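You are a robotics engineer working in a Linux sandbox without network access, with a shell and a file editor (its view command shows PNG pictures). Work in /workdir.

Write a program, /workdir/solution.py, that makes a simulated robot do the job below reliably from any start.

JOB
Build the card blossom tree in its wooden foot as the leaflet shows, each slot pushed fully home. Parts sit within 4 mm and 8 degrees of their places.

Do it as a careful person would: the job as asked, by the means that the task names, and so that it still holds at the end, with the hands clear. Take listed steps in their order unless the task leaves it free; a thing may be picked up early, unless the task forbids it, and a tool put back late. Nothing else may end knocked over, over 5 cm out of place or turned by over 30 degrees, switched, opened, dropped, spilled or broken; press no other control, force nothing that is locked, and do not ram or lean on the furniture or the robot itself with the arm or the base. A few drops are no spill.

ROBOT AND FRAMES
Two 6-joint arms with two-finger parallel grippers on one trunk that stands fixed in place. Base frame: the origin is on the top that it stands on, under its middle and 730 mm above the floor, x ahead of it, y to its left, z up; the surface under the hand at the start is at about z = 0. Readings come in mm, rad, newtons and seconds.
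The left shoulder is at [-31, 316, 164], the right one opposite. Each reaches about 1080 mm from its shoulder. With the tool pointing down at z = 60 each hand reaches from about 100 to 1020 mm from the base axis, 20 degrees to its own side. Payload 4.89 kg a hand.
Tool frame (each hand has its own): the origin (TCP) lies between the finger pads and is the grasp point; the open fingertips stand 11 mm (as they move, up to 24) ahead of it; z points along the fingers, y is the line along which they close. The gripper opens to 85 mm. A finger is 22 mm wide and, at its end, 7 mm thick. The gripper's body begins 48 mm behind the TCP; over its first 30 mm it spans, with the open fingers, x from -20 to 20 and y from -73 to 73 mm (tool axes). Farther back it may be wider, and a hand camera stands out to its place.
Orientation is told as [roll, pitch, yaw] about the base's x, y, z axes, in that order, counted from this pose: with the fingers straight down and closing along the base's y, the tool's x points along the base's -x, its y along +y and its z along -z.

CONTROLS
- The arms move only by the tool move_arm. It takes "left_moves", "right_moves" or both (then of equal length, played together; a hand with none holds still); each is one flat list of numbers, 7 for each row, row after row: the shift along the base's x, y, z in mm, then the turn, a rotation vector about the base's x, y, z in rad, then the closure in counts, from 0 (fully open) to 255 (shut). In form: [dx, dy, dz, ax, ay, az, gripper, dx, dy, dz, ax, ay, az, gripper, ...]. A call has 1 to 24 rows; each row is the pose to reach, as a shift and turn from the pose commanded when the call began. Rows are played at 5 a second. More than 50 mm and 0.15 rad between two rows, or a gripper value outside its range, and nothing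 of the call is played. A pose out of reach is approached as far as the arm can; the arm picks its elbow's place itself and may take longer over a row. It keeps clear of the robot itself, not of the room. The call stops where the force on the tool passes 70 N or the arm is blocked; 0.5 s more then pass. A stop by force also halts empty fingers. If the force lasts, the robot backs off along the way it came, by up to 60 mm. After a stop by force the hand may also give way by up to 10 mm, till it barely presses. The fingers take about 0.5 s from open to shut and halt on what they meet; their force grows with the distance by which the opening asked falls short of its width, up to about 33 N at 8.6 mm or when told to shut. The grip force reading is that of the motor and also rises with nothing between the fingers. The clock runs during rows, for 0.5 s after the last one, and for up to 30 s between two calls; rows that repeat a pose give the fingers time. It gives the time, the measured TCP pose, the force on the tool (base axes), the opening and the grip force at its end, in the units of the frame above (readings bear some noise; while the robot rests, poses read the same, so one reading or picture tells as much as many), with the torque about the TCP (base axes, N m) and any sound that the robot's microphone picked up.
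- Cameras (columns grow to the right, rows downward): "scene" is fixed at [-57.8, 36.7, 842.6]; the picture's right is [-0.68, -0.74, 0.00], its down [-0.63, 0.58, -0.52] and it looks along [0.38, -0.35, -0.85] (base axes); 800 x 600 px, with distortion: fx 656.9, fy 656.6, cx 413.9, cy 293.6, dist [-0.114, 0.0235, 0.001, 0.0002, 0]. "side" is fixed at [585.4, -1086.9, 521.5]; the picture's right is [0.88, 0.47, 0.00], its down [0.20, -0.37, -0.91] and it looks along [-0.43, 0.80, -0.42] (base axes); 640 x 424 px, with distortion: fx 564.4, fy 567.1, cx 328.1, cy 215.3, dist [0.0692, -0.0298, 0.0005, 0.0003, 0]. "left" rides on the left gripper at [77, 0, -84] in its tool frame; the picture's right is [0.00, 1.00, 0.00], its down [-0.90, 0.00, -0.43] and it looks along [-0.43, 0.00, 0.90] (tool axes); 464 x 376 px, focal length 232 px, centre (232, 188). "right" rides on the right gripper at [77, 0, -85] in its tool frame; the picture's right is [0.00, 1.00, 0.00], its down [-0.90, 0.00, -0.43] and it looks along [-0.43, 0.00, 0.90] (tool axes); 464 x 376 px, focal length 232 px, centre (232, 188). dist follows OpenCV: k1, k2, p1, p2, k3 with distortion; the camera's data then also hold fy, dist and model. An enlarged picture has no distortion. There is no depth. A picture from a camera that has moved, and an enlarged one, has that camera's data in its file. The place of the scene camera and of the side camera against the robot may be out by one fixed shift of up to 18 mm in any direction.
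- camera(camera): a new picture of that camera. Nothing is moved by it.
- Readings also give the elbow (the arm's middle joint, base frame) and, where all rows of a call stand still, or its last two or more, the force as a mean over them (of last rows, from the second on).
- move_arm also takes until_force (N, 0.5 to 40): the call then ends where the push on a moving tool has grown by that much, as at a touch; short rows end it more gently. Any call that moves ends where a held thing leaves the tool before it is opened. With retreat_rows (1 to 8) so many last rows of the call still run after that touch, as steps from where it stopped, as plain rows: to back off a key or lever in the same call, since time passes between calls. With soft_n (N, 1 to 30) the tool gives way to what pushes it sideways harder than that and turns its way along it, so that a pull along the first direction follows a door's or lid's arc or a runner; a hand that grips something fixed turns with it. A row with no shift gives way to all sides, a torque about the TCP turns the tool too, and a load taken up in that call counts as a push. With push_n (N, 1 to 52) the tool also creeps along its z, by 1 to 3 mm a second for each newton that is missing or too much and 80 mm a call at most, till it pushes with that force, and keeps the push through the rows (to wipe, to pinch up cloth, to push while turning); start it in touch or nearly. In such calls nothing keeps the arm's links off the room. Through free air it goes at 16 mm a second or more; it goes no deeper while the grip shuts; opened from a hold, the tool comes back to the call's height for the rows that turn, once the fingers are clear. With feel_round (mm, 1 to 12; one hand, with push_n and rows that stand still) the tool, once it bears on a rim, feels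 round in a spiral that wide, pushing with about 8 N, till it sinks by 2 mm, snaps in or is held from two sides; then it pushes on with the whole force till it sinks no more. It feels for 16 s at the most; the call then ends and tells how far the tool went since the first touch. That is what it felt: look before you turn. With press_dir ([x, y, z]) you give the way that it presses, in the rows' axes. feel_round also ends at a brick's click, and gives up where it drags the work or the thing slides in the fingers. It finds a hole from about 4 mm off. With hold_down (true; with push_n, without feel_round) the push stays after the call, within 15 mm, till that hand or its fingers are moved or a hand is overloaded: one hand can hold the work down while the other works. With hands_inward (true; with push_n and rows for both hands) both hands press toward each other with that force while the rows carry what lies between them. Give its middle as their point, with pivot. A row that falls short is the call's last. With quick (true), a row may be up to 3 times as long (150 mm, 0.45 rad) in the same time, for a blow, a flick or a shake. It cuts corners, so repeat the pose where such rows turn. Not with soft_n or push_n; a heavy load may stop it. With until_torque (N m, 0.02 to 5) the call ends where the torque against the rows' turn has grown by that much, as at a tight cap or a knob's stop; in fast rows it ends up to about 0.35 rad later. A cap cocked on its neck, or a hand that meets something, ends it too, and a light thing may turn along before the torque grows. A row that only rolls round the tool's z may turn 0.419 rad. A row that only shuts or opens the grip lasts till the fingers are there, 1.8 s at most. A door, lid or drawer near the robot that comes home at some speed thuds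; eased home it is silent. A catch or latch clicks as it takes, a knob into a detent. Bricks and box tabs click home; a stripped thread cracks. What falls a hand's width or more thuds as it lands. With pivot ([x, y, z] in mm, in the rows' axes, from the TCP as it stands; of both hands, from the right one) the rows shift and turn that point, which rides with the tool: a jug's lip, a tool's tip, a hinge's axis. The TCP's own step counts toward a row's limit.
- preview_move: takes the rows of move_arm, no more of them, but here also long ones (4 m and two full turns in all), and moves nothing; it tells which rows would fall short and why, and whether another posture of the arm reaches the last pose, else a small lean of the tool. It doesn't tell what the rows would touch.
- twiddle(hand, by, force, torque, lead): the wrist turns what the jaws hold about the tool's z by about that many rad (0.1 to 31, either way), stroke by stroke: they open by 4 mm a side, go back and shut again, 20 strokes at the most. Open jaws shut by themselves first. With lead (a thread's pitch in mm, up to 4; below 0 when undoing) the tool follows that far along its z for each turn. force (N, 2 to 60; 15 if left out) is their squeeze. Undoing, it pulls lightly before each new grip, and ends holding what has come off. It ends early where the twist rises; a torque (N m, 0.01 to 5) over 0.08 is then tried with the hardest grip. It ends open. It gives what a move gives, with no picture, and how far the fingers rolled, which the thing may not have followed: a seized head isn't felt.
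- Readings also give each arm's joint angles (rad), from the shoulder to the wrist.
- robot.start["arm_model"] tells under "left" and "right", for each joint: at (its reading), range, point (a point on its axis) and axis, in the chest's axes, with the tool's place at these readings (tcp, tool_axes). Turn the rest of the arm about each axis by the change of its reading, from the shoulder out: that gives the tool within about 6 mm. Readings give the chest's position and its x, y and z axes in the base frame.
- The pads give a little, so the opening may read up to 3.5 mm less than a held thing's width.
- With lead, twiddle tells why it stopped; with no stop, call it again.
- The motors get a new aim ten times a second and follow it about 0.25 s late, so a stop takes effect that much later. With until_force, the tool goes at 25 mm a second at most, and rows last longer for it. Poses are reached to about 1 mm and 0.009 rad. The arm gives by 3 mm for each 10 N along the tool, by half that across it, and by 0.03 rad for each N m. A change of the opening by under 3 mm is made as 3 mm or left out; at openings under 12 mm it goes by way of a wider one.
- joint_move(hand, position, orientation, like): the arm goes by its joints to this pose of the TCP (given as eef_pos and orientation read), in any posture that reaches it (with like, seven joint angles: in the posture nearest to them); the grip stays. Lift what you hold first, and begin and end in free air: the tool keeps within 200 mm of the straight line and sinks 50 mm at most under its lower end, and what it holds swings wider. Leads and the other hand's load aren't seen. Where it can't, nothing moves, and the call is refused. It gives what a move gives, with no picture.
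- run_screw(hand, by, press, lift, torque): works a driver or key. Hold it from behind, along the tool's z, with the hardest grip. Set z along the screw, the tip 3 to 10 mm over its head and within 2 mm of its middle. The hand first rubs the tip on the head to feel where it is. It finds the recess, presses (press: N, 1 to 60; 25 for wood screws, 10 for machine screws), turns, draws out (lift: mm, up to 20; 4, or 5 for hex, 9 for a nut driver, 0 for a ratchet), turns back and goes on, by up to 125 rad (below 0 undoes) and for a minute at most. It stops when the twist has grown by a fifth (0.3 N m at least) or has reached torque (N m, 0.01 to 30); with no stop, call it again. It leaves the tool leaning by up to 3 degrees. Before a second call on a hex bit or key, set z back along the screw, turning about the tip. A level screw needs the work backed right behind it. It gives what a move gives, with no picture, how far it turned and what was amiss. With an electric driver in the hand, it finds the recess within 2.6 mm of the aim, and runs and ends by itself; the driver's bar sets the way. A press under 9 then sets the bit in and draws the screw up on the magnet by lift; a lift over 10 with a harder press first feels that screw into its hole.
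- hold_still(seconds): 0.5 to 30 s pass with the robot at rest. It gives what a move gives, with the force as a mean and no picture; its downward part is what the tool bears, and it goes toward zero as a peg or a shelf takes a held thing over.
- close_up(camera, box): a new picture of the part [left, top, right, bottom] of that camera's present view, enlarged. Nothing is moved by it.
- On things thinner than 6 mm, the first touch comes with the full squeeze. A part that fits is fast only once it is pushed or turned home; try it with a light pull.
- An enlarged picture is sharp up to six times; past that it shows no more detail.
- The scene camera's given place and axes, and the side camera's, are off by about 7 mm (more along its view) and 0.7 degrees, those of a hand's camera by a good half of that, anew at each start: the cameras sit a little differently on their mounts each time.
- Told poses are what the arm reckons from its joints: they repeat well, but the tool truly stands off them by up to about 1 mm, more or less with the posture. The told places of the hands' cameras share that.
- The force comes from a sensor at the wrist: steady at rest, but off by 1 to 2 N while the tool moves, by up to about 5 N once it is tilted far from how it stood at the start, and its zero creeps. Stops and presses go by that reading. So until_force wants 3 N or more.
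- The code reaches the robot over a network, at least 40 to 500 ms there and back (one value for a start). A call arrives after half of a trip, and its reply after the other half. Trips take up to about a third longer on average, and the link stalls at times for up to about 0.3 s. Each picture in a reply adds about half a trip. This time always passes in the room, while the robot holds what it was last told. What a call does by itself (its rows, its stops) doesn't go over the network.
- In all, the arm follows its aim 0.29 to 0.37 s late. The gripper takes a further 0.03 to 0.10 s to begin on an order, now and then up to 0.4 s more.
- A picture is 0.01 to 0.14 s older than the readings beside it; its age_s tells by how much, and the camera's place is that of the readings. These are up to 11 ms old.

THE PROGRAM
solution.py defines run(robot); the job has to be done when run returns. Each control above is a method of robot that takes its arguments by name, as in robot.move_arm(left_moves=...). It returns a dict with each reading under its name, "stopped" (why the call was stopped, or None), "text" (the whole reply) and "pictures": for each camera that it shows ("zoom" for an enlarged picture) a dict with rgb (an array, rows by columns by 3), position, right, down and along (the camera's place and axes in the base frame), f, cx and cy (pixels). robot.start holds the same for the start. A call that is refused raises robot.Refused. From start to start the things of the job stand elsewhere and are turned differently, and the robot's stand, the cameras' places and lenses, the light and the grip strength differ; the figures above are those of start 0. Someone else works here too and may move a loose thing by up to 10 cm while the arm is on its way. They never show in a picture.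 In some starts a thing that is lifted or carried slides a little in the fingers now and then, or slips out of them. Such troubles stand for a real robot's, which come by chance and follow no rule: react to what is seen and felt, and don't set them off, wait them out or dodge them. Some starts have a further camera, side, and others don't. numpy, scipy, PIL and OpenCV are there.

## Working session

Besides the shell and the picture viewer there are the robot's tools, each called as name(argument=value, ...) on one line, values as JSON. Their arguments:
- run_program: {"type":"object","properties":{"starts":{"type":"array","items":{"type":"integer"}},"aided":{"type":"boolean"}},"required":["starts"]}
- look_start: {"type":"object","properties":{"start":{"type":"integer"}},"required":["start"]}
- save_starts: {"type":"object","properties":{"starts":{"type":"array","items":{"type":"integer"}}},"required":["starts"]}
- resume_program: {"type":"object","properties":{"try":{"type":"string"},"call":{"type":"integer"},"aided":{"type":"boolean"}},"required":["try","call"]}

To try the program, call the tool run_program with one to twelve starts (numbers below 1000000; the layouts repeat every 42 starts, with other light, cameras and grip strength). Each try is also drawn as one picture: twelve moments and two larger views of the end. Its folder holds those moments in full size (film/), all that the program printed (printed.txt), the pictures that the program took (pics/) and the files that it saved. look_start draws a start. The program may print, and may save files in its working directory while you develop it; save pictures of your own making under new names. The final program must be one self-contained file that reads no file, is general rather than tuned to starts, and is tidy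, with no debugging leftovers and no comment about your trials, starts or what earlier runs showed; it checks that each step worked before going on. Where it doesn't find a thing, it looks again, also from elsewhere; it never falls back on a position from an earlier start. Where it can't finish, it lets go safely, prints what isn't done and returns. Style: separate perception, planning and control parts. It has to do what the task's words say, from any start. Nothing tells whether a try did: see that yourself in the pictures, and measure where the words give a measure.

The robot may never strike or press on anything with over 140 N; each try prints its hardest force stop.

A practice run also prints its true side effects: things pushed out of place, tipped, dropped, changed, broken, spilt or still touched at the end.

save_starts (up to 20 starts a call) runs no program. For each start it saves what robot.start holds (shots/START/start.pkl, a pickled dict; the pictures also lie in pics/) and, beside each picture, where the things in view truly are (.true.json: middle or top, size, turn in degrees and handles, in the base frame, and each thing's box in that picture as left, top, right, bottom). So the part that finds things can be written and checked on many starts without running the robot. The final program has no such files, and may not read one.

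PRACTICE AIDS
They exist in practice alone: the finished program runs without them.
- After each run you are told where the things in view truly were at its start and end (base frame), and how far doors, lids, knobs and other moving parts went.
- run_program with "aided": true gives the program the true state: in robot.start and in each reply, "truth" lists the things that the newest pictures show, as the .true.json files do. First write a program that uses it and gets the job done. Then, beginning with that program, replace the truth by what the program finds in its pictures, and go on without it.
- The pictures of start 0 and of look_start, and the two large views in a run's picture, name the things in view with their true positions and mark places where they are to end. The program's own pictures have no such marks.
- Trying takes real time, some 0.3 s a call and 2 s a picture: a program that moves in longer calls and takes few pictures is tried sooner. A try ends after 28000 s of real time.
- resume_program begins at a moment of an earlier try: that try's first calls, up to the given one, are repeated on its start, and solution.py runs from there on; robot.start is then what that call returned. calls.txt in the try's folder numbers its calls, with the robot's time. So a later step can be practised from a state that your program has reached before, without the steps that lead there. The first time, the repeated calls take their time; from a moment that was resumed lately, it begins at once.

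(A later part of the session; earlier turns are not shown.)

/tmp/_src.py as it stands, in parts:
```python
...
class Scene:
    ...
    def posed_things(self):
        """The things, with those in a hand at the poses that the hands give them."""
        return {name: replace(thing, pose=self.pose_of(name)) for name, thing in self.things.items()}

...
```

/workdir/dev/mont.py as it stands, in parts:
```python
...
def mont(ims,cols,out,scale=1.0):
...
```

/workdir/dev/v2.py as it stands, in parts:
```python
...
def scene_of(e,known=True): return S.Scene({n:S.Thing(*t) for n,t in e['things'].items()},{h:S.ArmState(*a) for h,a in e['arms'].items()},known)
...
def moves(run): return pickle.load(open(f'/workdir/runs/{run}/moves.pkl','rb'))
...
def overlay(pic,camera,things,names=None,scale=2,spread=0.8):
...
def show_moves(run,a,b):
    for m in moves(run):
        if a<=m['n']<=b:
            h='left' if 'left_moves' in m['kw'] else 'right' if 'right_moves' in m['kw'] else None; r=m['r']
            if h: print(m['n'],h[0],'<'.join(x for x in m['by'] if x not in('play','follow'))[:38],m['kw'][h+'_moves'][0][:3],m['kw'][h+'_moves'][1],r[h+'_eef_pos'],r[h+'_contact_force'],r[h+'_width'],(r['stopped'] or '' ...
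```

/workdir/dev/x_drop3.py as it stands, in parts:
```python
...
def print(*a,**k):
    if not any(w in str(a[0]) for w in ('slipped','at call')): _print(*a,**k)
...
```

run_program(starts=[126,170,88,89,90,91,134,94,98,103,62,64])

```text
start 126: the program ran to its end; ended at 1029 s after 549 calls; force stops 0; side effects: none; picture: runs/043_start126/film.png
truly, at the start (base frame, mm): tree foot middle [275.0, -331.0, 16.0], turned 63.0 degrees; short trunk card middle [210.0, -651.0, 93.0], turned -58.0 degrees; tall trunk card middle [270.0, -614.0, 113.0], turned -58.0 degrees; blossom disc middle [206.0, -200.0, 35.0], turned -88.0 degrees; blossom disc middle [244.0, -199.0, 35.0], turned -88.0 degrees; blossom disc middle [282.0, -197.0, 35.0], turned -88.0 degrees; blossom disc middle [320.0, -196.0, 35.0], turned -88.0 degrees; blossom disc middle [358.0, -195.0, 35.0], turned -88.0 degrees; blossom disc middle [176.0, -107.0, 35.0], turned -83.0 degrees; blossom disc middle [213.0, -103.0, 35.0], turned -83.0 degrees; blossom disc middle [251.0, -98.0, 35.0], turned -83.0 degrees; blossom disc middle [289.0, -93.0, 35.0], turned -83.0 degrees; middle post middle [375.0, 43.0, 72.0], turned 90.0 degrees; leaflet middle [573.0, -308.0, 133.0], turned -86.0 degrees; blossom rack middle [282.0, -197.0, 12.0], turned -88.0 degrees; caddy knob middle [265.0, 33.0, 19.0], turned 90.0 degrees
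truly, at the end (base frame, mm): tree foot middle [314.0, -333.0, 16.0], turned 43.0 degrees; short trunk card middle [314.0, -333.0, 95.0], turned 133.0 degrees; tall trunk card middle [314.0, -333.0, 115.0], turned 43.0 degrees; blossom disc middle [385.0, -410.0, 137.0], turned -137.0 degrees; blossom disc middle [273.0, -371.0, 177.0], turned -47.0 degrees; blossom disc middle [354.0, -296.0, 177.0], turned -48.0 degrees; blossom disc middle [236.0, -404.0, 137.0], turned -47.0 degrees; blossom disc middle [313.0, -333.0, 217.0], turned -47.0 degrees; blossom disc middle [277.0, -293.0, 177.0], turned -137.0 degrees; blossom disc middle [391.0, -263.0, 137.0], turned 133.0 degrees; blossom disc middle [243.0, -256.0, 137.0], turned -137.0 degrees; blossom disc middle [351.0, -374.0, 177.0], turned 43.0 degrees
  held disc 4 of rack4 [-1.3 -0.2  0.2 -0.   0.1 -0. ]
  at call 417 Place left disc 4 of rack4
Setback: disc 4 of rack4 did not go into its slot.
The tree is built.
r0.1/0.7 drag:foot r0.0/0.7 l-0.4/0.7 r-0.4/0.7 l0.2/0.7 l-0.6/0.7 l0.3/0.7 l12.5* l0.1/0.7 l0.0/0.7 l0.1/0.7 l-0.0/0.7 [3 views []]
min score 0.62 calls 549 real 1476 clock 1028.6

start 170: the program ran to its end; ended at 875 s after 510 calls; force stops 0; side effects: none; picture: runs/043_start170/film.png
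truly, at the start (base frame, mm): tree foot middle [205.0, -332.0, 16.0], turned -21.0 degrees; short trunk card middle [279.0, -546.0, 93.0], turned -90.0 degrees; tall trunk card middle [349.0, -545.0, 113.0], turned -90.0 degrees; blossom disc middle [74.0, -174.0, 35.0], turned -74.0 degrees; blossom disc middle [110.0, -164.0, 35.0], turned -74.0 degrees; blossom disc middle [147.0, -154.0, 35.0], turned -74.0 degrees; blossom disc middle [184.0, -143.0, 35.0], turned -74.0 degrees; blossom disc middle [220.0, -133.0, 35.0], turned -74.0 degrees; blossom disc middle [296.0, -92.0, 35.0], turned -78.0 degrees; blossom disc middle [333.0, -84.0, 35.0], turned -78.0 degrees; blossom disc middle [370.0, -76.0, 35.0], turned -78.0 degrees; blossom disc middle [407.0, -68.0, 35.0], turned -78.0 degrees; leaflet middle [508.0, -371.0, 133.0], turned -84.0 degrees; middle post middle [325.0, 93.0, 72.0], turned 90.0 degrees; blossom rack middle [351.0, -80.0, 12.0], turned -78.0 degrees; caddy knob middle [215.0, 83.0, 19.0], turned 90.0 degrees
truly, at the end (base frame, mm): tree foot middle [220.0, -295.0, 16.0], turned -1.0 degrees; short trunk card middle [220.0, -295.0, 95.0], turned -1.0 degrees; tall trunk card middle [220.0, -294.0, 115.0], turned 89.0 degrees; blossom disc middle [219.0, -399.0, 137.0], turned 0.0 degrees; blossom disc middle [220.0, -350.0, 177.0], turned 178.0 degrees; blossom disc middle [165.0, -294.0, 177.0], turned 89.0 degrees; blossom disc middle [221.0, -190.0, 137.0], turned -1.0 degrees; blossom disc middle [221.0, -295.0, 217.0], turned 179.0 degrees; blossom disc middle [275.0, -295.0, 177.0], turned -90.0 degrees; blossom disc middle [115.0, -293.0, 137.0], turned 89.0 degrees; blossom disc middle [325.0, -296.0, 137.0], turned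 -91.0 degrees; blossom disc middle [221.0, -240.0, 177.0], turned -1.0 degrees
The tree is built.
l-0.2/0.7 drag:foot r0.0/0.7 l-1.2/0.7 l-0.1/0.7 l-0.4/0.7 l-0.5/0.7 l0.0/0.7 l0.2/0.7 l0.4/0.7 l-0.4/0.7 l-0.0/0.7 [4 views []]
min score 0.62 calls 510 real 1367 clock 874.8

start 88: the program ran to its end; ended at 939 s after 509 calls; force stops 0; side effects: none; picture: runs/043_start88/film.png
truly, at the start (base frame, mm): tree foot middle [149.0, -272.0, 16.0], turned -15.0 degrees; short trunk card middle [206.0, -459.0, 93.0], turned -126.0 degrees; tall trunk card middle [263.0, -501.0, 113.0], turned -126.0 degrees; blossom disc middle [179.0, -127.0, 35.0], turned -95.0 degrees; blossom disc middle [217.0, -130.0, 35.0], turned -95.0 degrees; blossom disc middle [255.0, -134.0, 35.0], turned -95.0 degrees; blossom disc middle [293.0, -137.0, 35.0], turned -95.0 degrees; blossom disc middle [331.0, -140.0, 35.0], turned -95.0 degrees; blossom disc middle [194.0, -18.0, 35.0], turned -89.0 degrees; blossom disc middle [232.0, -18.0, 35.0], turned -89.0 degrees; blossom disc middle [270.0, -17.0, 35.0], turned -89.0 degrees; blossom disc middle [308.0, -17.0, 35.0], turned -89.0 degrees; leaflet middle [477.0, -181.0, 133.0], turned -90.0 degrees; middle post middle [325.0, 93.0, 72.0], turned 90.0 degrees; blossom rack middle [251.0, -17.0, 12.0], turned -89.0 degrees; blossom rack middle [255.0, -134.0, 12.0], turned -95.0 degrees
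truly, at the end (base frame, mm): tree foot middle [181.0, -269.0, 16.0], turned 4.0 degrees; short trunk card middle [181.0, -269.0, 95.0], turned 4.0 degrees; tall trunk card middle [181.0, -269.0, 115.0], turned -86.0 degrees; blossom disc middle [173.0, -165.0, 137.0], turned 4.0 degrees; blossom disc middle [176.0, -215.0, 177.0], turned -176.0 degrees; blossom disc middle [126.0, -273.0, 177.0], turned -86.0 degrees; blossom disc middle [189.0, -374.0, 137.0], turned -176.0 degrees; blossom disc middle [181.0, -270.0, 217.0], turned -175.0 degrees; blossom disc middle [235.0, -265.0, 177.0], turned 94.0 degrees; blossom disc middle [76.0, -277.0, 137.0], turned 94.0 degrees; blossom disc middle [285.0, -261.0, 137.0], turned -86.0 degrees; blossom disc middle [185.0, -324.0, 177.0], turned -176.0 degrees
  at call 143 Drag left short
Setback: the foot has moved.
The tree is built.
l0.4/0.7 l-0.2**/0.7 l-0.4/0.8 l-0.6/0.7 l-0.6/0.7 l-0.7/0.7 l-0.0/0.7 l0.3/0.7 l-0.1/0.7 l0.1/0.8 l0.4/0.7 [4 views []]
min score 0.55 calls 509 real 1405 clock 938.7

start 89: the program ran to its end; ended at 3361 s after 1545 calls; force stops 0; side effects: none; picture: runs/043_start89/film.png
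truly, at the start (base frame, mm): tree foot middle [259.0, -337.0, 16.0], turned 120.0 degrees; short trunk card middle [290.0, -592.0, 93.0], turned -116.0 degrees; tall trunk card middle [354.0, -623.0, 113.0], turned -116.0 degrees; blossom disc middle [192.0, -135.0, 35.0], turned -95.0 degrees; blossom disc middle [229.0, -139.0, 35.0], turned -95.0 degrees; blossom disc middle [267.0, -142.0, 35.0], turned -95.0 degrees; blossom disc middle [305.0, -146.0, 35.0], turned -95.0 degrees; blossom disc middle [343.0, -149.0, 35.0], turned -95.0 degrees; blossom disc middle [336.0, -27.0, 35.0], turned -63.0 degrees; blossom disc middle [370.0, -10.0, 35.0], turned -63.0 degrees; blossom disc middle [403.0, 7.0, 35.0], turned -63.0 degrees; blossom disc middle [437.0, 24.0, 35.0], turned -63.0 degrees; trunk stand middle [321.0, -607.0, 15.0], turned -116.0 degrees; middle post middle [375.0, 93.0, 72.0], turned 90.0 degrees; leaflet middle [522.0, -334.0, 133.0], turned -90.0 degrees; blossom rack middle [387.0, -2.0, 12.0], turned -63.0 degrees
truly, at the end (base frame, mm): tree foot middle [292.0, -309.0, 16.0], turned 108.0 degrees; short trunk card middle [224.0, -296.0, 75.0], turned -135.0 degrees; tall trunk card middle [212.0, -281.0, 80.0], turned -157.0 degrees; blossom disc middle [127.0, -292.0, 15.0], turned -135.0 degrees; blossom disc middle [230.0, -139.0, 35.0], turned -95.0 degrees; blossom disc middle [267.0, -142.0, 35.0], turned -95.0 degrees; blossom disc middle [269.0, -230.0, 155.0], turned 46.0 degrees; blossom disc middle [343.0, -149.0, 35.0], turned -95.0 degrees; blossom disc middle [334.0, -28.0, 35.0], turned -63.0 degrees; blossom disc middle [262.0, -200.0, 28.0], turned 23.0 degrees; blossom disc middle [136.0, -326.0, 140.0],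 turned 21.0 degrees; blossom disc middle [436.0, 24.0, 35.0], turned -63.0 degrees; leaflet middle [522.0, -334.0, 133.0], turned -90.0 degrees; trunk stand middle [321.0, -607.0, 15.0], turned -116.0 degrees; blossom rack middle [267.0, -142.0, 12.0], turned -95.0 degrees
 disc 5 of rack5
Setback: the foot is not where it was.
  at call 1071 Press left disc 2 of rack4
Setback: the foot is not where it was.
  at call 1123 Press left disc 2 of rack4
Setback: the foot is not where it was.
  at call 1183 Press right disc 2 of rack4
Setback: the foot is not where it was.
  at call 1245 Press right disc 2 of rack4
Setback: the foot is not where it was.
  at call 1309 Press right disc 2 of rack4
Setback: the foot is not where it was.
  at call 1369 Press left disc 3 of rack4
Setback: the foot is not where it was.
  at call 1425 Press left disc 3 of rack4
Setback: the foot is not where it was.
  at call 1479 Press left disc 3 of rack4
Setback: the foot is not where it was.
  at call 1533 Press left disc 3 of rack4
Setback: the foot is not where it was.
  at call 1534 Press left disc 3 of rack4
Setback: no free path for the left arm.
  at call 1535 Pick left disc 1 of rack4
Setback: no free path for the left arm.
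  at call 1536 Pick left disc 1 of rack4
Setback: no free path for the left arm.
  at call 1537 Pick left disc 1 of rack4
Setback: no free path for the left arm.
  at call 1538 Pick left disc 4 of rack5
Setback: no free path for the left arm.
  at call 1539 Pick left disc 4 of rack5
Setback: no free path for the left arm.
  at call 1540 Pick left disc 4 of rack5
Setback: no free path for the left arm.
  at call 1541 Pick left disc 4 of rack4
Setback: no free path for the left arm.
  at call 1542 Pick left disc 4 of rack4
Setback: no free path for the left arm.
  at call 1543 Pick left disc 4 of rack4
Setback: no free path for the left arm.
  at call 1544 Pick left disc 1 of rack4
Setback: no free path for the left arm.
  at call 1545 Pick left disc 1 of rack4
Setback: no free path for the left arm.
Stopping: there were too many setbacks.
Not done: a tip of the short card lacks its white disc; a tip of the short card lacks its white disc; a tip of the tall card lacks its white disc; a tip of the tall card lacks its white disc; a tip of the tall card lacks its yellow disc; short does not show in its seat; tall does not show in its seat; disc 2 of rack5 does not show in its seat; disc 5 of rack5 does not show in its seat; disc 2 of rack4 does not show in its seat; disc 3 of rack4 does not show in its seat.
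r-0.3/0.6 r0.1/0.7 l-1.2/0.7 l1.3/0.7 l-0.3/0.8 l-0.4/0.7 l13.2* l5.4* [4 views ['short', 'tall', 'disc 2 of rack5', 'disc 5 of rack5', 'disc 2 of rack4', 'disc 3 of rack4']]
min score 0.09 calls 1545 real 4310 clock 3360.4

start 90: the program ran to its end; ended at 1063 s after 567 calls; force stops 0; side effects: none; picture: runs/043_start90/film.png
truly, at the start (base frame, mm): tree foot middle [286.0, -362.0, 16.0], turned -53.0 degrees; short trunk card middle [171.0, -645.0, 93.0], turned -121.0 degrees; tall trunk card middle [232.0, -681.0, 113.0], turned -121.0 degrees; blossom disc middle [226.0, -215.0, 35.0], turned -78.0 degrees; blossom disc middle [264.0, -208.0, 35.0], turned -78.0 degrees; blossom disc middle [301.0, -200.0, 35.0], turned -78.0 degrees; blossom disc middle [338.0, -192.0, 35.0], turned -78.0 degrees; blossom disc middle [375.0, -184.0, 35.0], turned -78.0 degrees; blossom disc middle [218.0, -47.0, 35.0], turned -101.0 degrees; blossom disc middle [255.0, -55.0, 35.0], turned -101.0 degrees; blossom disc middle [292.0, -62.0, 35.0], turned -101.0 degrees; blossom disc middle [330.0, -70.0, 35.0], turned -101.0 degrees; leaflet middle [530.0, -405.0, 133.0], turned -91.0 degrees; middle post middle [375.0, 43.0, 72.0], turned 90.0 degrees; blossom rack middle [274.0, -59.0, 12.0], turned -101.0 degrees; caddy knob middle [265.0, 33.0, 19.0], turned 90.0 degrees
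truly, at the end (base frame, mm): tree foot middle [326.0, -350.0, 16.0], turned -52.0 degrees; short trunk card middle [326.0, -351.0, 95.0], turned 128.0 degrees; tall trunk card middle [326.0, -350.0, 115.0], turned 38.0 degrees; blossom disc middle [391.0, -434.0, 137.0], turned 38.0 degrees; blossom disc middle [283.0, -384.0, 177.0], turned -52.0 degrees; blossom disc middle [370.0, -317.0, 177.0], turned 128.0 degrees; blossom disc middle [243.0, -415.0, 137.0], turned -52.0 degrees; blossom disc middle [326.0, -350.0, 217.0], turned -53.0 degrees; blossom disc middle [293.0, -307.0, 177.0], turned -142.0 degrees; blossom disc middle [262.0, -268.0, 137.0], turned 38.0 degrees; blossom disc middle [409.0, -287.0, 137.0], turned 128.0 degrees; blossom disc middle [360.0, -394.0, 177.0], turned 38.0 degrees
  at call 91 Pick right short
Setback: the stand has moved.
  held short [-33.4  -0.2   0.1   0.3  -0.2  -0. ]
  at call 140 Place right short
Setback: short did not go into its slot.
  at call 144 Place right short
Setback: the stand has moved.
The tree is built.
r19.7* r0.2/0.7 drag:foot r0.2/0.7 l-0.3/0.7 r-1.0/0.7 l-1.3/0.7 l-0.7/0.8 l0.3/0.7 l-0.3/0.7 l-0.0/0.8 l-0.0/0.7 l0.0/0.7 [3 views []]
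min score 0.34 calls 567 real 1569 clock 1062.9

start 91: the program ran to its end; ended at 859 s after 510 calls; force stops 0; side effects: none; picture: runs/043_start91/film.png
truly, at the start (base frame, mm): tree foot middle [351.0, -271.0, 16.0], turned 101.0 degrees; short trunk card middle [289.0, -503.0, 93.0], turned -62.0 degrees; tall trunk card middle [351.0, -470.0, 113.0], turned -62.0 degrees; blossom disc middle [159.0, -116.0, 35.0], turned -100.0 degrees; blossom disc middle [196.0, -123.0, 35.0], turned -100.0 degrees; blossom disc middle [234.0, -130.0, 35.0], turned -100.0 degrees; blossom disc middle [271.0, -137.0, 35.0], turned -100.0 degrees; blossom disc middle [308.0, -144.0, 35.0], turned -100.0 degrees; blossom disc middle [276.0, -11.0, 35.0], turned -56.0 degrees; blossom disc middle [307.0, 11.0, 35.0], turned -56.0 degrees; blossom disc middle [338.0, 32.0, 35.0], turned -56.0 degrees; blossom disc middle [370.0, 54.0, 35.0], turned -56.0 degrees; middle post middle [375.0, 142.0, 72.0], turned 90.0 degrees; blossom rack middle [323.0, 21.0, 12.0], turned -56.0 degrees; caddy knob middle [265.0, 133.0, 19.0], turned 90.0 degrees; leaflet middle [564.0, -312.0, 133.0], turned -91.0 degrees
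truly, at the end (base frame, mm): tree foot middle [351.0, -271.0, 16.0], turned 101.0 degrees; short trunk card middle [351.0, -271.0, 95.0], turned -79.0 degrees; tall trunk card middle [351.0, -271.0, 115.0], turned -169.0 degrees; blossom disc middle [249.0, -291.0, 137.0], turned -79.0 degrees; blossom disc middle [341.0, -217.0, 177.0], turned -169.0 degrees; blossom disc middle [406.0, -260.0, 177.0], turned -79.0 degrees; blossom disc middle [454.0, -250.0, 137.0], turned 101.0 degrees; blossom disc middle [351.0, -271.0, 217.0], turned 101.0 degrees; blossom disc middle [362.0, -325.0, 177.0], turned 11.0 degrees; blossom disc middle [332.0, -168.0, 137.0], turned 11.0 degrees; blossom disc middle [371.0, -374.0, 137.0], turned -169.0 degrees; blossom disc middle [298.0, -281.0, 177.0], turned -79.0 degrees
The tree is built.
l0.2/0.6 r0.3/0.7 l-0.4/0.7 l-0.1*/0.7 l-0.4/0.7 l-1.4/0.7 l0.2/0.7 l0.2/0.7 l0.1/0.7 l-0.1/0.7 l0.2/0.6 [3 views []]
min score 0.61 calls 510 real 1282 clock 858.7

start 134: the program ran to its end; ended at 963 s after 498 calls; force stops 0; side effects: none; picture: runs/043_start134/film.png
truly, at the start (base frame, mm): tree foot middle [241.0, -356.0, 16.0], turned 25.0 degrees; short trunk card middle [345.0, -622.0, 93.0], turned -82.0 degrees; tall trunk card middle [414.0, -611.0, 113.0], turned -82.0 degrees; blossom disc middle [236.0, -137.0, 35.0], turned -116.0 degrees; blossom disc middle [270.0, -154.0, 35.0], turned -116.0 degrees; blossom disc middle [304.0, -171.0, 35.0], turned -116.0 degrees; blossom disc middle [338.0, -187.0, 35.0], turned -116.0 degrees; blossom disc middle [373.0, -204.0, 35.0], turned -116.0 degrees; blossom disc middle [275.0, -5.0, 35.0], turned -106.0 degrees; blossom disc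 middle [312.0, -16.0, 35.0], turned -106.0 degrees; blossom disc middle [349.0, -26.0, 35.0], turned -106.0 degrees; blossom disc middle [385.0, -36.0, 35.0], turned -106.0 degrees; trunk stand middle [378.0, -617.0, 15.0], turned -82.0 degrees; leaflet middle [577.0, -175.0, 133.0], turned -85.0 degrees; middle post middle [375.0, 93.0, 72.0], turned 90.0 degrees; blossom rack middle [330.0, -21.0, 12.0], turned -106.0 degrees
truly, at the end (base frame, mm): tree foot middle [277.0, -340.0, 16.0], turned 44.0 degrees; short trunk card middle [277.0, -340.0, 95.0], turned 135.0 degrees; tall trunk card middle [277.0, -340.0, 115.0], turned -135.0 degrees; blossom disc middle [202.0, -413.0, 137.0], turned 135.0 degrees; blossom disc middle [238.0, -379.0, 177.0], turned -45.0 degrees; blossom disc middle [316.0, -301.0, 177.0], turned 135.0 degrees; blossom disc middle [352.0, -266.0, 137.0], turned 134.0 degrees; blossom disc middle [277.0, -340.0, 217.0], turned -45.0 degrees; blossom disc middle [238.0, -301.0, 177.0], turned -136.0 degrees; blossom disc middle [203.0, -265.0, 137.0], turned -135.0 degrees; blossom disc middle [351.0, -415.0, 137.0], turned 44.0 degrees; blossom disc middle [315.0, -379.0, 177.0], turned 44.0 degrees
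The tree is built.
r0.1/0.6 drag:foot l-0.7/0.7 l-0.6/0.7 l-0.6/0.7 l-1.0/0.7 l-0.6/0.7 l0.1/0.7 l0.1/0.7 l0.3/0.7 l-0.0/0.7 l-0.2/0.6 [3 views []]
min score 0.53 calls 498 real 1408 clock 962.8

start 94: the program ran to its end; ended at 1130 s after 656 calls; force stops 0; side effects: none; picture: runs/043_start94/film.png
truly, at the start (base frame, mm): tree foot middle [256.0, -250.0, 16.0], turned 108.0 degrees; short trunk card middle [283.0, -564.0, 93.0], turned -119.0 degrees; tall trunk card middle [344.0, -599.0, 113.0], turned -119.0 degrees; blossom disc middle [152.0, -112.0, 35.0], turned -92.0 degrees; blossom disc middle [190.0, -113.0, 35.0], turned -92.0 degrees; blossom disc middle [228.0, -114.0, 35.0], turned -92.0 degrees; blossom disc middle [266.0, -115.0, 35.0], turned -92.0 degrees; blossom disc middle [304.0, -116.0, 35.0], turned -92.0 degrees; blossom disc middle [314.0, 4.0, 35.0], turned -74.0 degrees; blossom disc middle [351.0, 14.0, 35.0], turned -74.0 degrees; blossom disc middle [387.0, 25.0, 35.0], turned -74.0 degrees; blossom disc middle [423.0, 36.0, 35.0], turned -74.0 degrees; leaflet middle [560.0, -281.0, 133.0], turned -93.0 degrees; trunk stand middle [312.0, -581.0, 15.0], turned -119.0 degrees; blossom rack middle [369.0, 20.0, 12.0], turned -74.0 degrees; middle post middle [375.0, 143.0, 72.0], turned 90.0 degrees
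truly, at the end (base frame, mm): tree foot middle [256.0, -250.0, 16.0], turned 108.0 degrees; short trunk card middle [256.0, -251.0, 95.0], turned 108.0 degrees; tall trunk card middle [255.0, -251.0, 115.0], turned -162.0 degrees; blossom disc middle [155.0, -283.0, 137.0], turned 108.0 degrees; blossom disc middle [203.0, -267.0, 177.0], turned -72.0 degrees; blossom disc middle [307.0, -234.0, 177.0], turned -72.0 degrees; blossom disc middle [355.0, -218.0, 137.0], turned -72.0 degrees; blossom disc middle [255.0, -250.0, 217.0], turned -72.0 degrees; blossom disc middle [238.0, -199.0, 177.0], turned -161.0 degrees; blossom disc middle [288.0, -350.0, 137.0], turned -162.0 degrees; blossom disc middle [223.0, -151.0, 137.0], turned 18.0 degrees; blossom disc middle [273.0, -303.0, 177.0], turned 18.0 degrees
  held disc 3 of rack4 [ 0.3 -0.   0.5  0.1  0.3  0. ]
  at call 246 Place left disc 3 of rack4
Setback: disc 3 of rack4 did not go into its slot.
  held disc 2 of rack4 [ 2.1  0.  -0.7 -0.  -3.3  0. ]
  at call 310 Place left disc 2 of rack4
Setback: disc 2 of rack4 did not go into its slot.
  held disc 5 of rack5 [  0.9  -0.2 -25.3  -0.1  -0.1  -0. ]
  at call 370 Place left disc 5 of rack5
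Setback: disc 5 of rack5 did not go into its slot.
  held disc 4 of rack4 [-1.3 -0.  -0.7  0.   0.9 -0. ]
  at call 516 Place left disc 4 of rack4
Setback: disc 4 of rack4 did not go into its slot.
The tree is built.
r4.1* [4 views []] r4.7* [4 views []] l8.5* l0.2/0.7 l14.4* l0.6/0.7 l24.1* l-0.5/0.7 l-0.2/0.7 l3.0* [4 views []] l12.9* l-0.3/0.7 l0.1/0.7 l0.2/0.7 l0.2/0.7 [4 views []]
min score 0.58 calls 656 real 1667 clock 1130.0

start 98: the program ran to its end; ended at 1030 s after 561 calls; force stops 0; side effects: none; picture: runs/043_start98/film.png
truly, at the start (base frame, mm): tree foot middle [144.0, -157.0, 16.0], turned 13.0 degrees; short trunk card middle [296.0, -373.0, 93.0], turned -93.0 degrees; tall trunk card middle [367.0, -376.0, 113.0], turned -93.0 degrees; blossom disc middle [222.0, 35.0, 35.0], turned -106.0 degrees; blossom disc middle [259.0, 25.0, 35.0], turned -106.0 degrees; blossom disc middle [296.0, 14.0, 35.0], turned -106.0 degrees; blossom disc middle [332.0, 4.0, 35.0], turned -106.0 degrees; blossom disc middle [369.0, -6.0, 35.0], turned -106.0 degrees; blossom disc middle [256.0, 238.0, 35.0], turned -91.0 degrees; blossom disc middle [294.0, 238.0, 35.0], turned -91.0 degrees; blossom disc middle [332.0, 238.0, 35.0], turned -91.0 degrees; blossom disc middle [370.0, 237.0, 35.0], turned -91.0 degrees; leaflet middle [535.0, -79.0, 133.0], turned -94.0 degrees; middle post middle [375.0, 343.0, 72.0], turned 90.0 degrees; trunk stand middle [330.0, -375.0, 15.0], turned -93.0 degrees; blossom rack middle [296.0, 14.0, 12.0], turned -106.0 degrees
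truly, at the end (base frame, mm): tree foot middle [144.0, -157.0, 16.0], turned 13.0 degrees; short trunk card middle [143.0, -157.0, 95.0], turned -167.0 degrees; tall trunk card middle [144.0, -157.0, 115.0], turned 103.0 degrees; blossom disc middle [41.0, -180.0, 137.0], turned -77.0 degrees; blossom disc middle [197.0, -145.0, 177.0], turned 103.0 degrees; blossom disc middle [156.0, -211.0, 177.0], turned -167.0 degrees; blossom disc middle [167.0, -259.0, 137.0], turned 13.0 degrees; blossom disc middle [143.0, -157.0, 217.0], turned 13.0 degrees; blossom disc middle [90.0, -169.0, 177.0], turned -77.0 degrees; blossom disc middle [246.0, -133.0, 137.0], turned -77.0 degrees; blossom disc middle [120.0, -55.0, 137.0], turned 13.0 degrees; blossom disc middle [131.0, -104.0, 177.0], turned 13.0 degrees
  held short [ 4.5 -0.  -6.5 -0.1 -2.3 -0.2]
  at call 137 Place left short
Setback: short did not go into its slot.
The tree is built.
l25.0* l5.7* [4 views []] r0.1/0.7 l-0.4/0.7 l-1.1/0.7 l0.0*/0.6 l-0.8/0.7 l0.0/0.7 l0.5/0.7 l-0.0/0.7 l-0.0/0.7 l0.1/0.7 [4 views []]
min score 0.51 calls 561 real 1457 clock 1030.2

start 103: the program ran to its end; ended at 932 s after 520 calls; force stops 0; side effects: none; picture: runs/043_start103/film.png
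truly, at the start (base frame, mm): tree foot middle [104.0, -165.0, 16.0], turned -49.0 degrees; short trunk card middle [226.0, -395.0, 93.0], turned -116.0 degrees; tall trunk card middle [290.0, -426.0, 113.0], turned -116.0 degrees; blossom disc middle [213.0, -10.0, 35.0], turned -82.0 degrees; blossom disc middle [251.0, -5.0, 35.0], turned -82.0 degrees; blossom disc middle [288.0, 1.0, 35.0], turned -82.0 degrees; blossom disc middle [326.0, 6.0, 35.0], turned -82.0 degrees; blossom disc middle [363.0, 12.0, 35.0], turned -82.0 degrees; blossom disc middle [143.0, 139.0, 35.0], turned -85.0 degrees; blossom disc middle [180.0, 142.0, 35.0], turned -85.0 degrees; blossom disc middle [218.0, 145.0, 35.0], turned -85.0 degrees; blossom disc middle [256.0, 148.0, 35.0], turned -85.0 degrees; middle post middle [375.0, 243.0, 72.0], turned 90.0 degrees; leaflet middle [580.0, -156.0, 133.0], turned -79.0 degrees; blossom rack middle [288.0, 1.0, 12.0], turned -82.0 degrees; caddy knob middle [265.0, 233.0, 19.0], turned 90.0 degrees
truly, at the end (base frame, mm): tree foot middle [104.0, -165.0, 16.0], turned -49.0 degrees; short trunk card middle [104.0, -165.0, 95.0], turned 41.0 degrees; tall trunk card middle [104.0, -165.0, 115.0], turned 131.0 degrees; blossom disc middle [173.0, -244.0, 137.0], turned -139.0 degrees; blossom disc middle [140.0, -206.0, 177.0], turned 40.0 degrees; blossom disc middle [69.0, -123.0, 177.0], turned -139.0 degrees; blossom disc middle [36.0, -85.0, 137.0], turned 41.0 degrees; blossom disc middle [105.0, -164.0, 217.0], turned -139.0 degrees; blossom disc middle [63.0, -201.0, 177.0], turned -49.0 degrees; blossom disc middle [25.0, -233.0, 137.0], turned 131.0 degrees; blossom disc middle [184.0, -96.0, 137.0], turned -50.0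 degrees; blossom disc middle [146.0, -129.0, 177.0], turned -49.0 degrees
  held disc 5 of rack5 [  2.5  -0.  -12.4   0.   -0.1   0. ]
  at call 481 Place left disc 5 of rack5
Setback: disc 5 of rack5 did not go into its slot.
The tree is built.
l-0.1/0.7 r0.1/0.7 l-0.7/0.7 l2.1*/0.7 l-1.4/0.8 l0.1/0.7 l2.2*/0.6 l0.3/0.7 l-0.0/0.7 l0.1/0.7 l24.8* l-0.5/0.7 [4 views []]
min score 0.65 calls 520 real 1495 clock 932.2

start 62: the program ran to its end; ended at 881 s after 502 calls; force stops 0; side effects: none; picture: runs/043_start62/film.png
truly, at the start (base frame, mm): tree foot middle [364.0, -454.0, 16.0], turned 60.0 degrees; short trunk card middle [134.0, -649.0, 93.0], turned -85.0 degrees; tall trunk card middle [205.0, -643.0, 113.0], turned -85.0 degrees; blossom disc middle [240.0, -316.0, 35.0], turned -89.0 degrees; blossom disc middle [278.0, -315.0, 35.0], turned -89.0 degrees; blossom disc middle [316.0, -315.0, 35.0], turned -89.0 degrees; blossom disc middle [354.0, -314.0, 35.0], turned -89.0 degrees; blossom disc middle [392.0, -314.0, 35.0], turned -89.0 degrees; blossom disc middle [330.0, -150.0, 35.0], turned -120.0 degrees; blossom disc middle [363.0, -169.0, 35.0], turned -120.0 degrees; blossom disc middle [396.0, -188.0, 35.0], turned -120.0 degrees; blossom disc middle [429.0, -207.0, 35.0], turned -120.0 degrees; middle post middle [375.0, -57.0, 72.0], turned 90.0 degrees; leaflet middle [574.0, 183.0, 133.0], turned -90.0 degrees; brass collar middle [370.0, 13.0, 8.0], turned 90.0 degrees; disc roll middle [375.0, 93.0, 24.0], turned 90.0 degrees
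truly, at the end (base frame, mm): tree foot middle [364.0, -454.0, 16.0], turned 60.0 degrees; short trunk card middle [364.0, -454.0, 95.0], turned 60.0 degrees; tall trunk card middle [364.0, -454.0, 115.0], turned -29.0 degrees; blossom disc middle [273.0, -403.0, 137.0], turned 61.0 degrees; blossom disc middle [337.0, -502.0, 177.0], turned -29.0 degrees; blossom disc middle [413.0, -481.0, 177.0], turned -119.0 degrees; blossom disc middle [313.0, -545.0, 137.0], turned 150.0 degrees; blossom disc middle [364.0, -454.0, 217.0], turned 61.0 degrees; blossom disc middle [316.0, -427.0, 177.0], turned -119.0 degrees; blossom disc middle [416.0, -363.0, 137.0], turned 151.0 degrees; blossom disc middle [456.0, -505.0, 137.0], turned -119.0 degrees; blossom disc middle [392.0, -406.0, 177.0], turned -30.0 degrees
The tree is built.
r0.0/0.7 r0.2/0.7 l-0.1/0.6 r-0.7/0.7 r-0.4/0.6 l-0.2/0.7 l0.2/0.7 r0.1/0.7 r0.2/0.7 r0.6/0.7 r0.2/0.7 [3 views []]
min score 0.51 calls 502 real 1306 clock 881.1

start 64: the program ran to its end; ended at 1284 s after 756 calls; force stops 0; side effects: none; picture: runs/043_start64/film.png
truly, at the start (base frame, mm): tree foot middle [208.0, -308.0, 16.0], turned 158.0 degrees; short trunk card middle [241.0, -581.0, 93.0], turned -74.0 degrees; tall trunk card middle [309.0, -562.0, 113.0], turned -74.0 degrees; blossom disc middle [242.0, -156.0, 35.0], turned -66.0 degrees; blossom disc middle [277.0, -141.0, 35.0], turned -66.0 degrees; blossom disc middle [312.0, -125.0, 35.0], turned -66.0 degrees; blossom disc middle [347.0, -110.0, 35.0], turned -66.0 degrees; blossom disc middle [381.0, -94.0, 35.0], turned -66.0 degrees; blossom disc middle [287.0, 63.0, 35.0], turned -95.0 degrees; blossom disc middle [325.0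, 60.0, 35.0], turned -95.0 degrees; blossom disc middle [362.0, 57.0, 35.0], turned -95.0 degrees; blossom disc middle [400.0, 53.0, 35.0], turned -95.0 degrees; leaflet middle [575.0, -224.0, 133.0], turned -96.0 degrees; middle post middle [375.0, 142.0, 72.0], turned 90.0 degrees; blossom rack middle [343.0, 58.0, 12.0], turned -95.0 degrees; blossom rack middle [312.0, -125.0, 12.0], turned -66.0 degrees
truly, at the end (base frame, mm): tree foot middle [207.0, -267.0, 16.0], turned 178.0 degrees; short trunk card middle [207.0, -267.0, 95.0], turned -2.0 degrees; tall trunk card middle [207.0, -267.0, 115.0], turned 88.0 degrees; blossom disc middle [210.0, -162.0, 137.0], turned 0.0 degrees; blossom disc middle [205.0, -322.0, 177.0], turned 178.0 degrees; blossom disc middle [208.0, -212.0, 177.0], turned 178.0 degrees; blossom disc middle [102.0, -264.0, 137.0], turned 88.0 degrees; blossom disc middle [206.0, -267.0, 217.0], turned 178.0 degrees; blossom disc middle [261.0, -269.0, 177.0], turned -92.0 degrees; blossom disc middle [203.0, -372.0, 137.0], turned 178.0 degrees; blossom disc middle [311.0, -271.0, 137.0], turned -92.0 degrees; blossom disc middle [151.0, -266.0, 177.0], turned 88.0 degrees
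  held short [-6.5  0.1 -2.8  0.   2.7 -0. ]
  at call 155 Place left short
Setback: short did not go into its slot.
  held tall [-22.2   0.4   1.4  -0.2   7.   -0. ]
  at call 235 Place right tall
Setback: tall did not go into its slot.
  held disc 2 of rack4 [  1.4  -0.4 -27.9  -0.3  -2.2  -0. ]
  at call 309 Place left disc 2 of rack4
Setback: disc 2 of rack4 did not go into its slot.
  held disc 2 of rack4 [ 1.4  0.4  0.4  0.2 -0.8 -0.1]
  at call 338 Place left disc 2 of rack4
Setback: disc 2 of rack4 did not go into its slot.
  held disc 4 of rack5 [ -0.4   0.3 -13.2   0.1   0.9  -0. ]
  at call 436 Place left disc 4 of rack5
Setback: disc 4 of rack5 did not go into its slot.
  at call 514 Pick left disc 4 of rack4
Setback: the part slipped out of the left hand.
  held disc 4 of rack4 [ 1.5  0.2  0.2  0.  18.3 -0. ]
  at call 594 Place left disc 4 of rack4
Setback: disc 4 of rack4 did not go into its slot.
  held disc 2 of rack5 [ 1.6  0.1  0.5  0.1 -1.  -0. ]
  at call 686 Place left disc 2 of rack5
Setback: disc 2 of rack5 did not go into its slot.
The tree is built.
l21.3* l-0.5/0.6 drag:foot r67.4* r1.6*/0.7 l38.7 l10.3* l-2.6/0.7 l-0.2/0.7 l12.6* l-0.6/0.8 r-0.2/0.6 l0.5/0.6 l12.5* l-0.1/0.7 l0.2/0.7 l12.6* l0.2/0.7 l0.2/0.7 [4 views []]
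min score 0.62 calls 756 real 2170 clock 1283.8
```

```bash
cd /workdir/dev; head -30 ../runs/043_start89/printed.txt | cut -c1-150; ./py <<'E'
run='043_start89'
M=moves(run); P=[m['n'] for m in M if 'push_down' in m['by']]; print(P)
show_moves(run,P[-1]-50,P[-1]+14)
E
```

```text
  at call 133 Drag right short
Setback: the foot has moved.
  at call 306 Pick left disc 2 of rack5
Setback: the part slipped out of the left hand.
  at call 377 Place left disc 1 of rack4
Setback: the foot is not where it was.
  at call 433 Place left disc 1 of rack4
Setback: the foot is not where it was.
  at call 515 Place left disc 1 of rack4
Setback: short does not sit well.
  at call 526 Press left disc 2 of rack5
Setback: the foot is not where it was.
  at call 582 Press left disc 2 of rack5
Setback: the foot is not where it was.
  at call 634 Press left disc 2 of rack5
Setback: the foot is not where it was.
  at call 690 Press left disc 2 of rack5
Setback: the foot is not where it was.
  at call 741 Press right disc 2 of rack5
Setback: the right arm touched something.
  at call 799 Press left disc 5 of rack5
Setback: the foot is not where it was.
  at call 851 Press left disc 5 of rack5
Setback: the foot is not where it was.
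  at call 903 Press left disc 5 of rack5
Setback: the foot is not where it was.
  at call 955 Press left disc 5 of rack5
Setback: the foot is not where it was.
  at call 1011 Press right disc 5 of rack5
Setback: the foot is not where it was.
[106, 107, 163, 164, 165, 209, 210, 248, 249, 279, 280, 334, 335, 369, 370, 371, 372, 490, 491, 492, 493]
446 l send<travel<visit<overviews [61.6, -121.59, 16.54] 13 [335.0, -245.8, 483.0] [0.0, 0.3, 1.4] 2.3 
451 l send<travel<visit<overviews [-44.33, 110.25, 5.18] 10 [290.6, -135.3, 488.1] [1.0, 0.6, 1.2] 2.3 
456 l send<travel<visit<overviews [-11.52, 97.52, -29.82] 20 [279.2, -38.1, 458.5] [1.1, -0.3, 1.2] 2.3 
458 l send<travel<visit<overviews [-27.49, 99.39, -52.56] 20 [251.6, 61.3, 405.7] [1.6, 0.0, 1.3] 2.3 
463 l send<travel<visit<overviews [108.86, -199.62, 40.93] 20 [360.5, -138.5, 446.3] [1.1, 1.0, 0.8] 2.3 
468 l send<travel<visit<overviews [-129.13, -117.47, 34.5] 10 [231.5, -256.0, 480.9] [1.0, 0.8, 1.4] 2.3 
473 l send<travel<visit<overviews [24.09, 90.83, -64.33] 17 [255.1, -165.5, 416.3] [0.6, -0.1, 2.4] 2.3 
478 l send<travel<go_to<approach [49.14, 21.14, -65.33] 17 [304.2, -144.5, 350.9] [0.7, 0.5, 1.8] 2.3 
480 l send<travel<go_to<approach [29.83, 43.25, -67.14] 17 [334.1, -101.1, 283.8] [0.1, 0.2, 1.8] 2.3 
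482 l send<travel<go_to<approach [6.41, 60.12, -64.91] 17 [340.3, -40.7, 219.3] [0.3, 0.2, 1.2] 2.3 
485 l send<shift<go_to_height<approach<place [-0.0, -0.0, -120.51] 11 [340.9, -40.8, 98.9] [0.8, 0.0, 1.2] 2.3 
488 l send<slide<align<approach [-1.47, 0.17, -0.11] 1 [338.9, -40.6, 98.9] [1.0, 0.2, 1.2] 2.3 
490 l send<shift<go_to_height<push_down<plac [-0.0, -0.0, -16.81] 6 [339.5, -40.6, 81.9] [0.6, 0.0, 1.7] 2.3 
491 l send<shift<go_to_height<push_down<plac [-0.0, -0.0, -32.01] 23 [339.5, -40.6, 59.3] [1.2, 0.0, 1.8] 2.3 stopped in row 19 (left hand):
492 l send<shift<push_down<place<perform [0.0, 0.0, 3.0] 2 [339.4, -40.6, 61.7] [0.9, 0.4, 1.1] 2.3 
493 l send<shift<go_to_height<push_down<plac [-0.0, -0.0, -11.81] 9 [339.6, -40.6, 59.3] [0.7, 0.6, 1.7] 2.3 stopped in row 5 (left hand): 
494 l send<open<release<let_go<place [0.0, 0.0, 0.0] 2 [339.6, -40.6, 59.2] [0.8, 0.7, 1.4] 16.7 
495 l send<shift<go_to_height<let_go<place [0.0, 0.0, 39.69] 5 [339.4, -40.5, 98.8] [0.3, 0.5, 0.5] 16.7 
499 l send<travel<visit<inspect [29.2, -125.7, 86.59] 21 [368.4, -166.3, 185.7] [0.2, 0.3, 1.6] 16.7 
501 l send<travel<visit<inspect [-12.01, -86.5, 123.04] 21 [356.6, -252.8, 309.0] [-0.1, 0.1, 2.5] 16.7 
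505 l send<travel<visit<inspect [-89.15, 51.24, -0.15] 12 [267.5, -201.4, 308.6] [0.1, 0.6, 2.0] 16.7 
```

View /workdir/runs/043_start89/film.png

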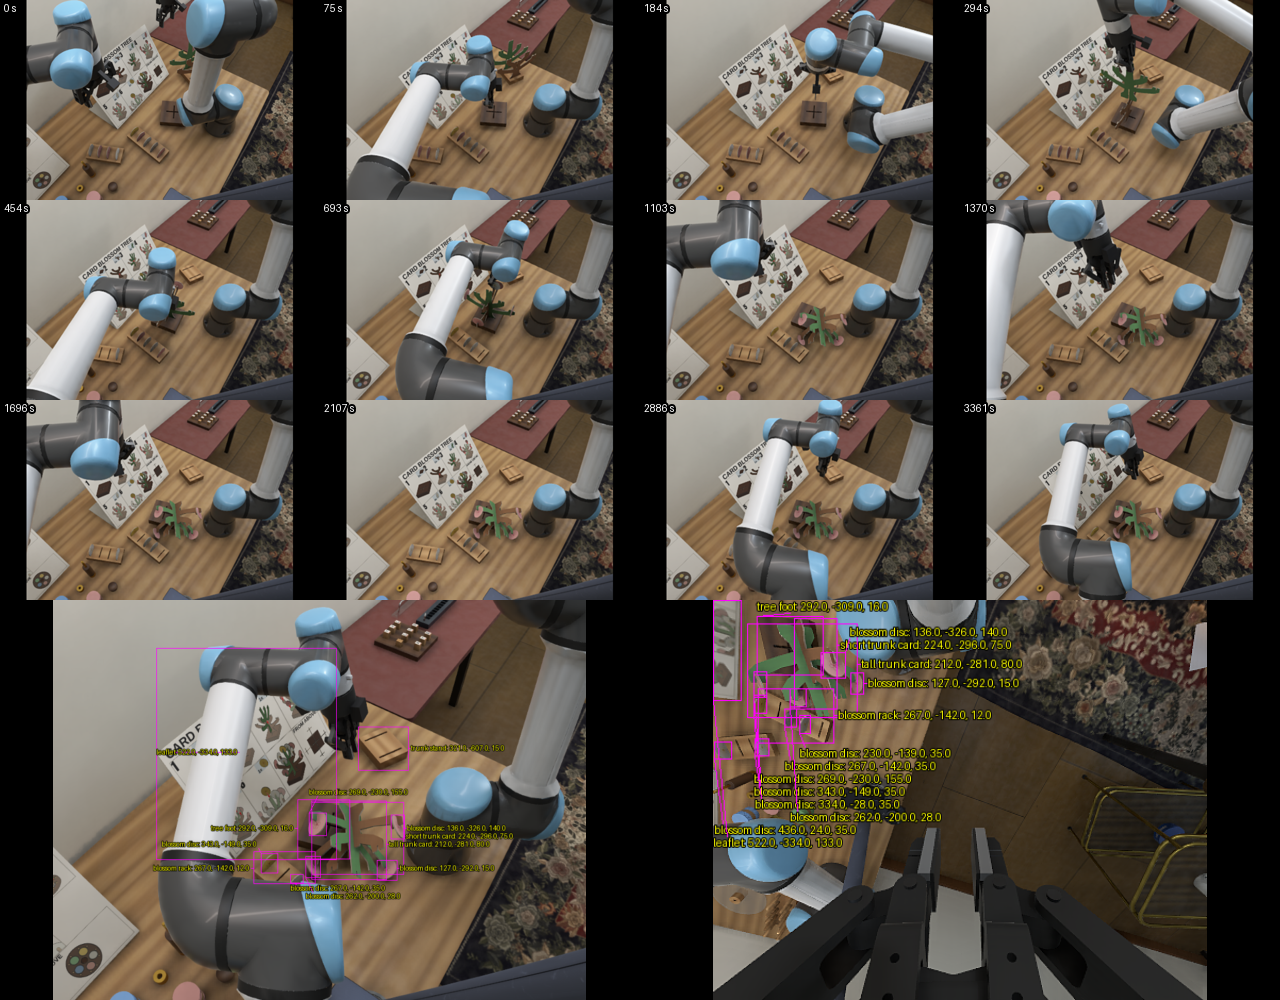

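```bash
cd /workdir/dev; ./py <<'E'
run='043_start89'
show_moves(run,326,380)
L=log(run); E=[e for e in L if 330<=e['n']<=378]
for e in E: print(e['n'],e['by'][:3],round(e.get('score',-1),2),{k[:14]:round(v,2) for k,v in e.get('support',{}).items()})
ims=[]
for e in [e for e in E if 'fit' in e][-4:]:
    P=pic(run,e); sc=scene_of(e); th=sc.posed_things()
    for n,p in e['fit'].items(): th[n]=S.replace(th[n],pose=p)
    ims.append(overlay(P,P.told@e['mount'],th,list(e['fit']),1))
mont(ims,4,'/tmp/m.png',0.8)
E
```

```text
326 l send<travel<go_to<approach [26.81, -43.65, 47.17] 14 [368.5, -267.8, 318.3] [0.6, 0.1, 0.6] 2.3 
329 l send<shift<go_to_height<approach<place [-0.0, -0.0, -119.83] 10 [368.3, -267.4, 198.8] [-0.1, 0.5, 0.8] 2.3 
332 l send<slide<align<approach [-0.05, 0.06, -0.26] 1 [368.4, -267.5, 198.7] [-0.1, 0.8, 1.1] 2.3 
334 l send<shift<go_to_height<push_down<plac [-0.0, -0.0, -17.16] 6 [368.7, -267.4, 181.3] [0.7, 0.6, 0.9] 2.3 
335 l send<shift<go_to_height<push_down<plac [-0.0, -0.0, -31.76] 22 [368.5, -267.5, 153.1] [1.3, 1.2, 2.3] 2.3 stopped in row 22 (left hand):
336 l send<open<release<let_go<place [0.0, 0.0, 0.0] 2 [368.8, -267.4, 153.0] [0.7, 0.9, 1.3] 16.7 
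337 l send<shift<go_to_height<let_go<place [0.0, 0.0, 45.54] 6 [368.8, -267.3, 198.8] [0.3, 0.4, 1.4] 16.7 
341 l send<travel<go_to<approach [4.6, 110.83, 27.6] 16 [372.8, -156.7, 225.9] [0.1, 0.0, 1.5] 16.7 
343 l send<travel<go_to<approach [-32.26, 116.09, -6.5] 16 [340.6, -40.6, 219.9] [0.2, 0.0, 0.6] 16.7 
346 l send<shift<go_to_height<approach<take_ [-0.0, -0.0, -120.5] 11 [340.5, -40.7, 99.2] [0.3, 0.6, 1.5] 16.7 
349 l send<slide<align<approach [-0.33, 0.13, 0.01] 1 [340.5, -40.9, 99.4] [0.1, 0.6, 1.5] 16.7 
351 l send<shift<go_to_height<take_hold<pick [-0.0, -0.0, -44.99] 12 [340.1, -40.4, 53.9] [0.2, 0.4, 1.4] 16.7 
352 l send<open<grip<take_hold<pick [0.0, 0.0, 0.0] 2 [340.1, -40.3, 53.9] [0.3, 1.1, 1.3] 2.3 
354 l send<shift<lift<pick<perform [0.0, 0.0, 45.0] 7 [340.1, -40.5, 99.2] [-0.4, 0.8, 0.6] 2.3 
355 l send<shift<go_to_height<rise<lift [0.0, 0.0, 120.0] 12 [339.9, -40.6, 219.0] [-0.1, 1.2, 0.8] 2.3 
357 l send<travel<go_to<approach [36.85, -128.38, 71.76] 16 [377.0, -168.7, 290.7] [0.2, 0.7, 0.7] 2.3 
359 l send<travel<go_to<approach [-19.58, -113.43, 44.84] 16 [358.1, -282.3, 335.7] [0.2, 0.2, 0.7] 2.3 
361 l send<travel<go_to<approach [-67.45, -73.4, 15.2] 16 [290.3, -356.1, 351.2] [0.9, 0.3, 0.8] 2.3 
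364 l send<shift<go_to_height<approach<place [-0.0, -0.0, -110.2] 10 [290.4, -355.2, 241.2] [0.8, 0.6, 0.1] 2.3 
367 l send<slide<align<approach [-0.19, -0.91, -0.4] 1 [290.0, -356.7, 240.1] [0.8, 0.3, 0.8] 2.3 
369 l send<shift<go_to_height<push_down<plac [-0.0, -0.0, -16.1] 6 [290.1, -356.6, 224.3] [0.8, 0.6, 0.0] 2.3 
370 l send<shift<go_to_height<push_down<plac [-0.0, -0.0, -32.4] 23 [290.1, -356.8, 208.7] [1.2, 0.4, -0.2] 2.3 stopped in row 14 (left hand):
371 l send<shift<push_down<place<perform [0.0, 0.0, 3.0] 2 [290.0, -356.8, 212.4] [0.4, 0.5, -0.9] 2.3 
372 l send<shift<go_to_height<push_down<plac [-0.0, -0.0, -20.5] 15 [290.0, -356.9, 209.1] [0.6, 0.4, 0.3] 2.3 stopped in row 5 (left hand): 
373 l send<shift<go_to_height<place<perform [0.0, 0.0, 45.0] 7 [290.0, -356.6, 255.2] [0.7, 1.2, 0.8] 2.3 
378 l send<shift<go_to_height<rise<back_off [0.0, 0.0, 100.0] 11 [289.8, -357.2, 354.8] [0.7, 0.4, 0.9] 2.3 
380 l send<travel<visit<overviews [70.91, 205.45, 86.83] 13 [360.2, -150.9, 441.6] [0.6, 0.3, 0.2] 2.3 
331 ['picture_of', 'look', 'look'] 0.71 {'foot': np.float64(0.72), 'short': np.float64(0.72), 'tall': np.float64(0.73), 'disc 5 of rack': np.float64(0.0), 'disc 2 of rack': np.float64(0.7), 'disc 3 of rack': np.float64(0.67)}
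339 ['picture_of', 'look', 'look'] 0.7 {'foot': np.float64(0.74), 'short': np.float64(0.72), 'tall': np.float64(0.72), 'disc 2 of rack': np.float64(0.66), 'disc 5 of rack': np.float64(0.0), 'disc 3 of rack': np.float64(0.0)}
345 ['glance', 'approach', 'take_hold'] -1 {}
348 ['picture_of', 'look', 'look'] 0.68 {'rack4': np.float64(0.73), 'disc 1 of rack': np.float64(0.74), 'disc 4 of rack': np.float64(0.74)}
363 ['glance', 'approach', 'place'] -1 {}
366 ['picture_of', 'look', 'look'] 0.72 {'foot': np.float64(0.66), 'short': np.float64(0.74), 'tall': np.float64(0.76), 'disc 2 of rack': np.float64(0.7), 'disc 5 of rack': np.float64(0.06), 'disc 3 of rack': np.float64(0.75)}
375 ['picture_of', 'look', 'look'] 0.22 {'foot': np.float64(0.09), 'short': np.float64(0.34), 'tall': np.float64(0.15), 'disc 2 of rack': np.float64(0.05), 'disc 5 of rack': np.float64(0.0), 'disc 3 of rack': np.float64(0.07)}
376 ['glance', 'look', 'place'] -1 {}
377 ['picture_of', 'look', 'look'] 0.22 {'foot': np.float64(0.16), 'short': np.float64(0.26), 'tall': np.float64(0.15), 'disc 2 of rack': np.float64(0.13), 'disc 5 of rack': np.float64(0.0), 'disc 3 of rack': np.float64(0.23)}
```

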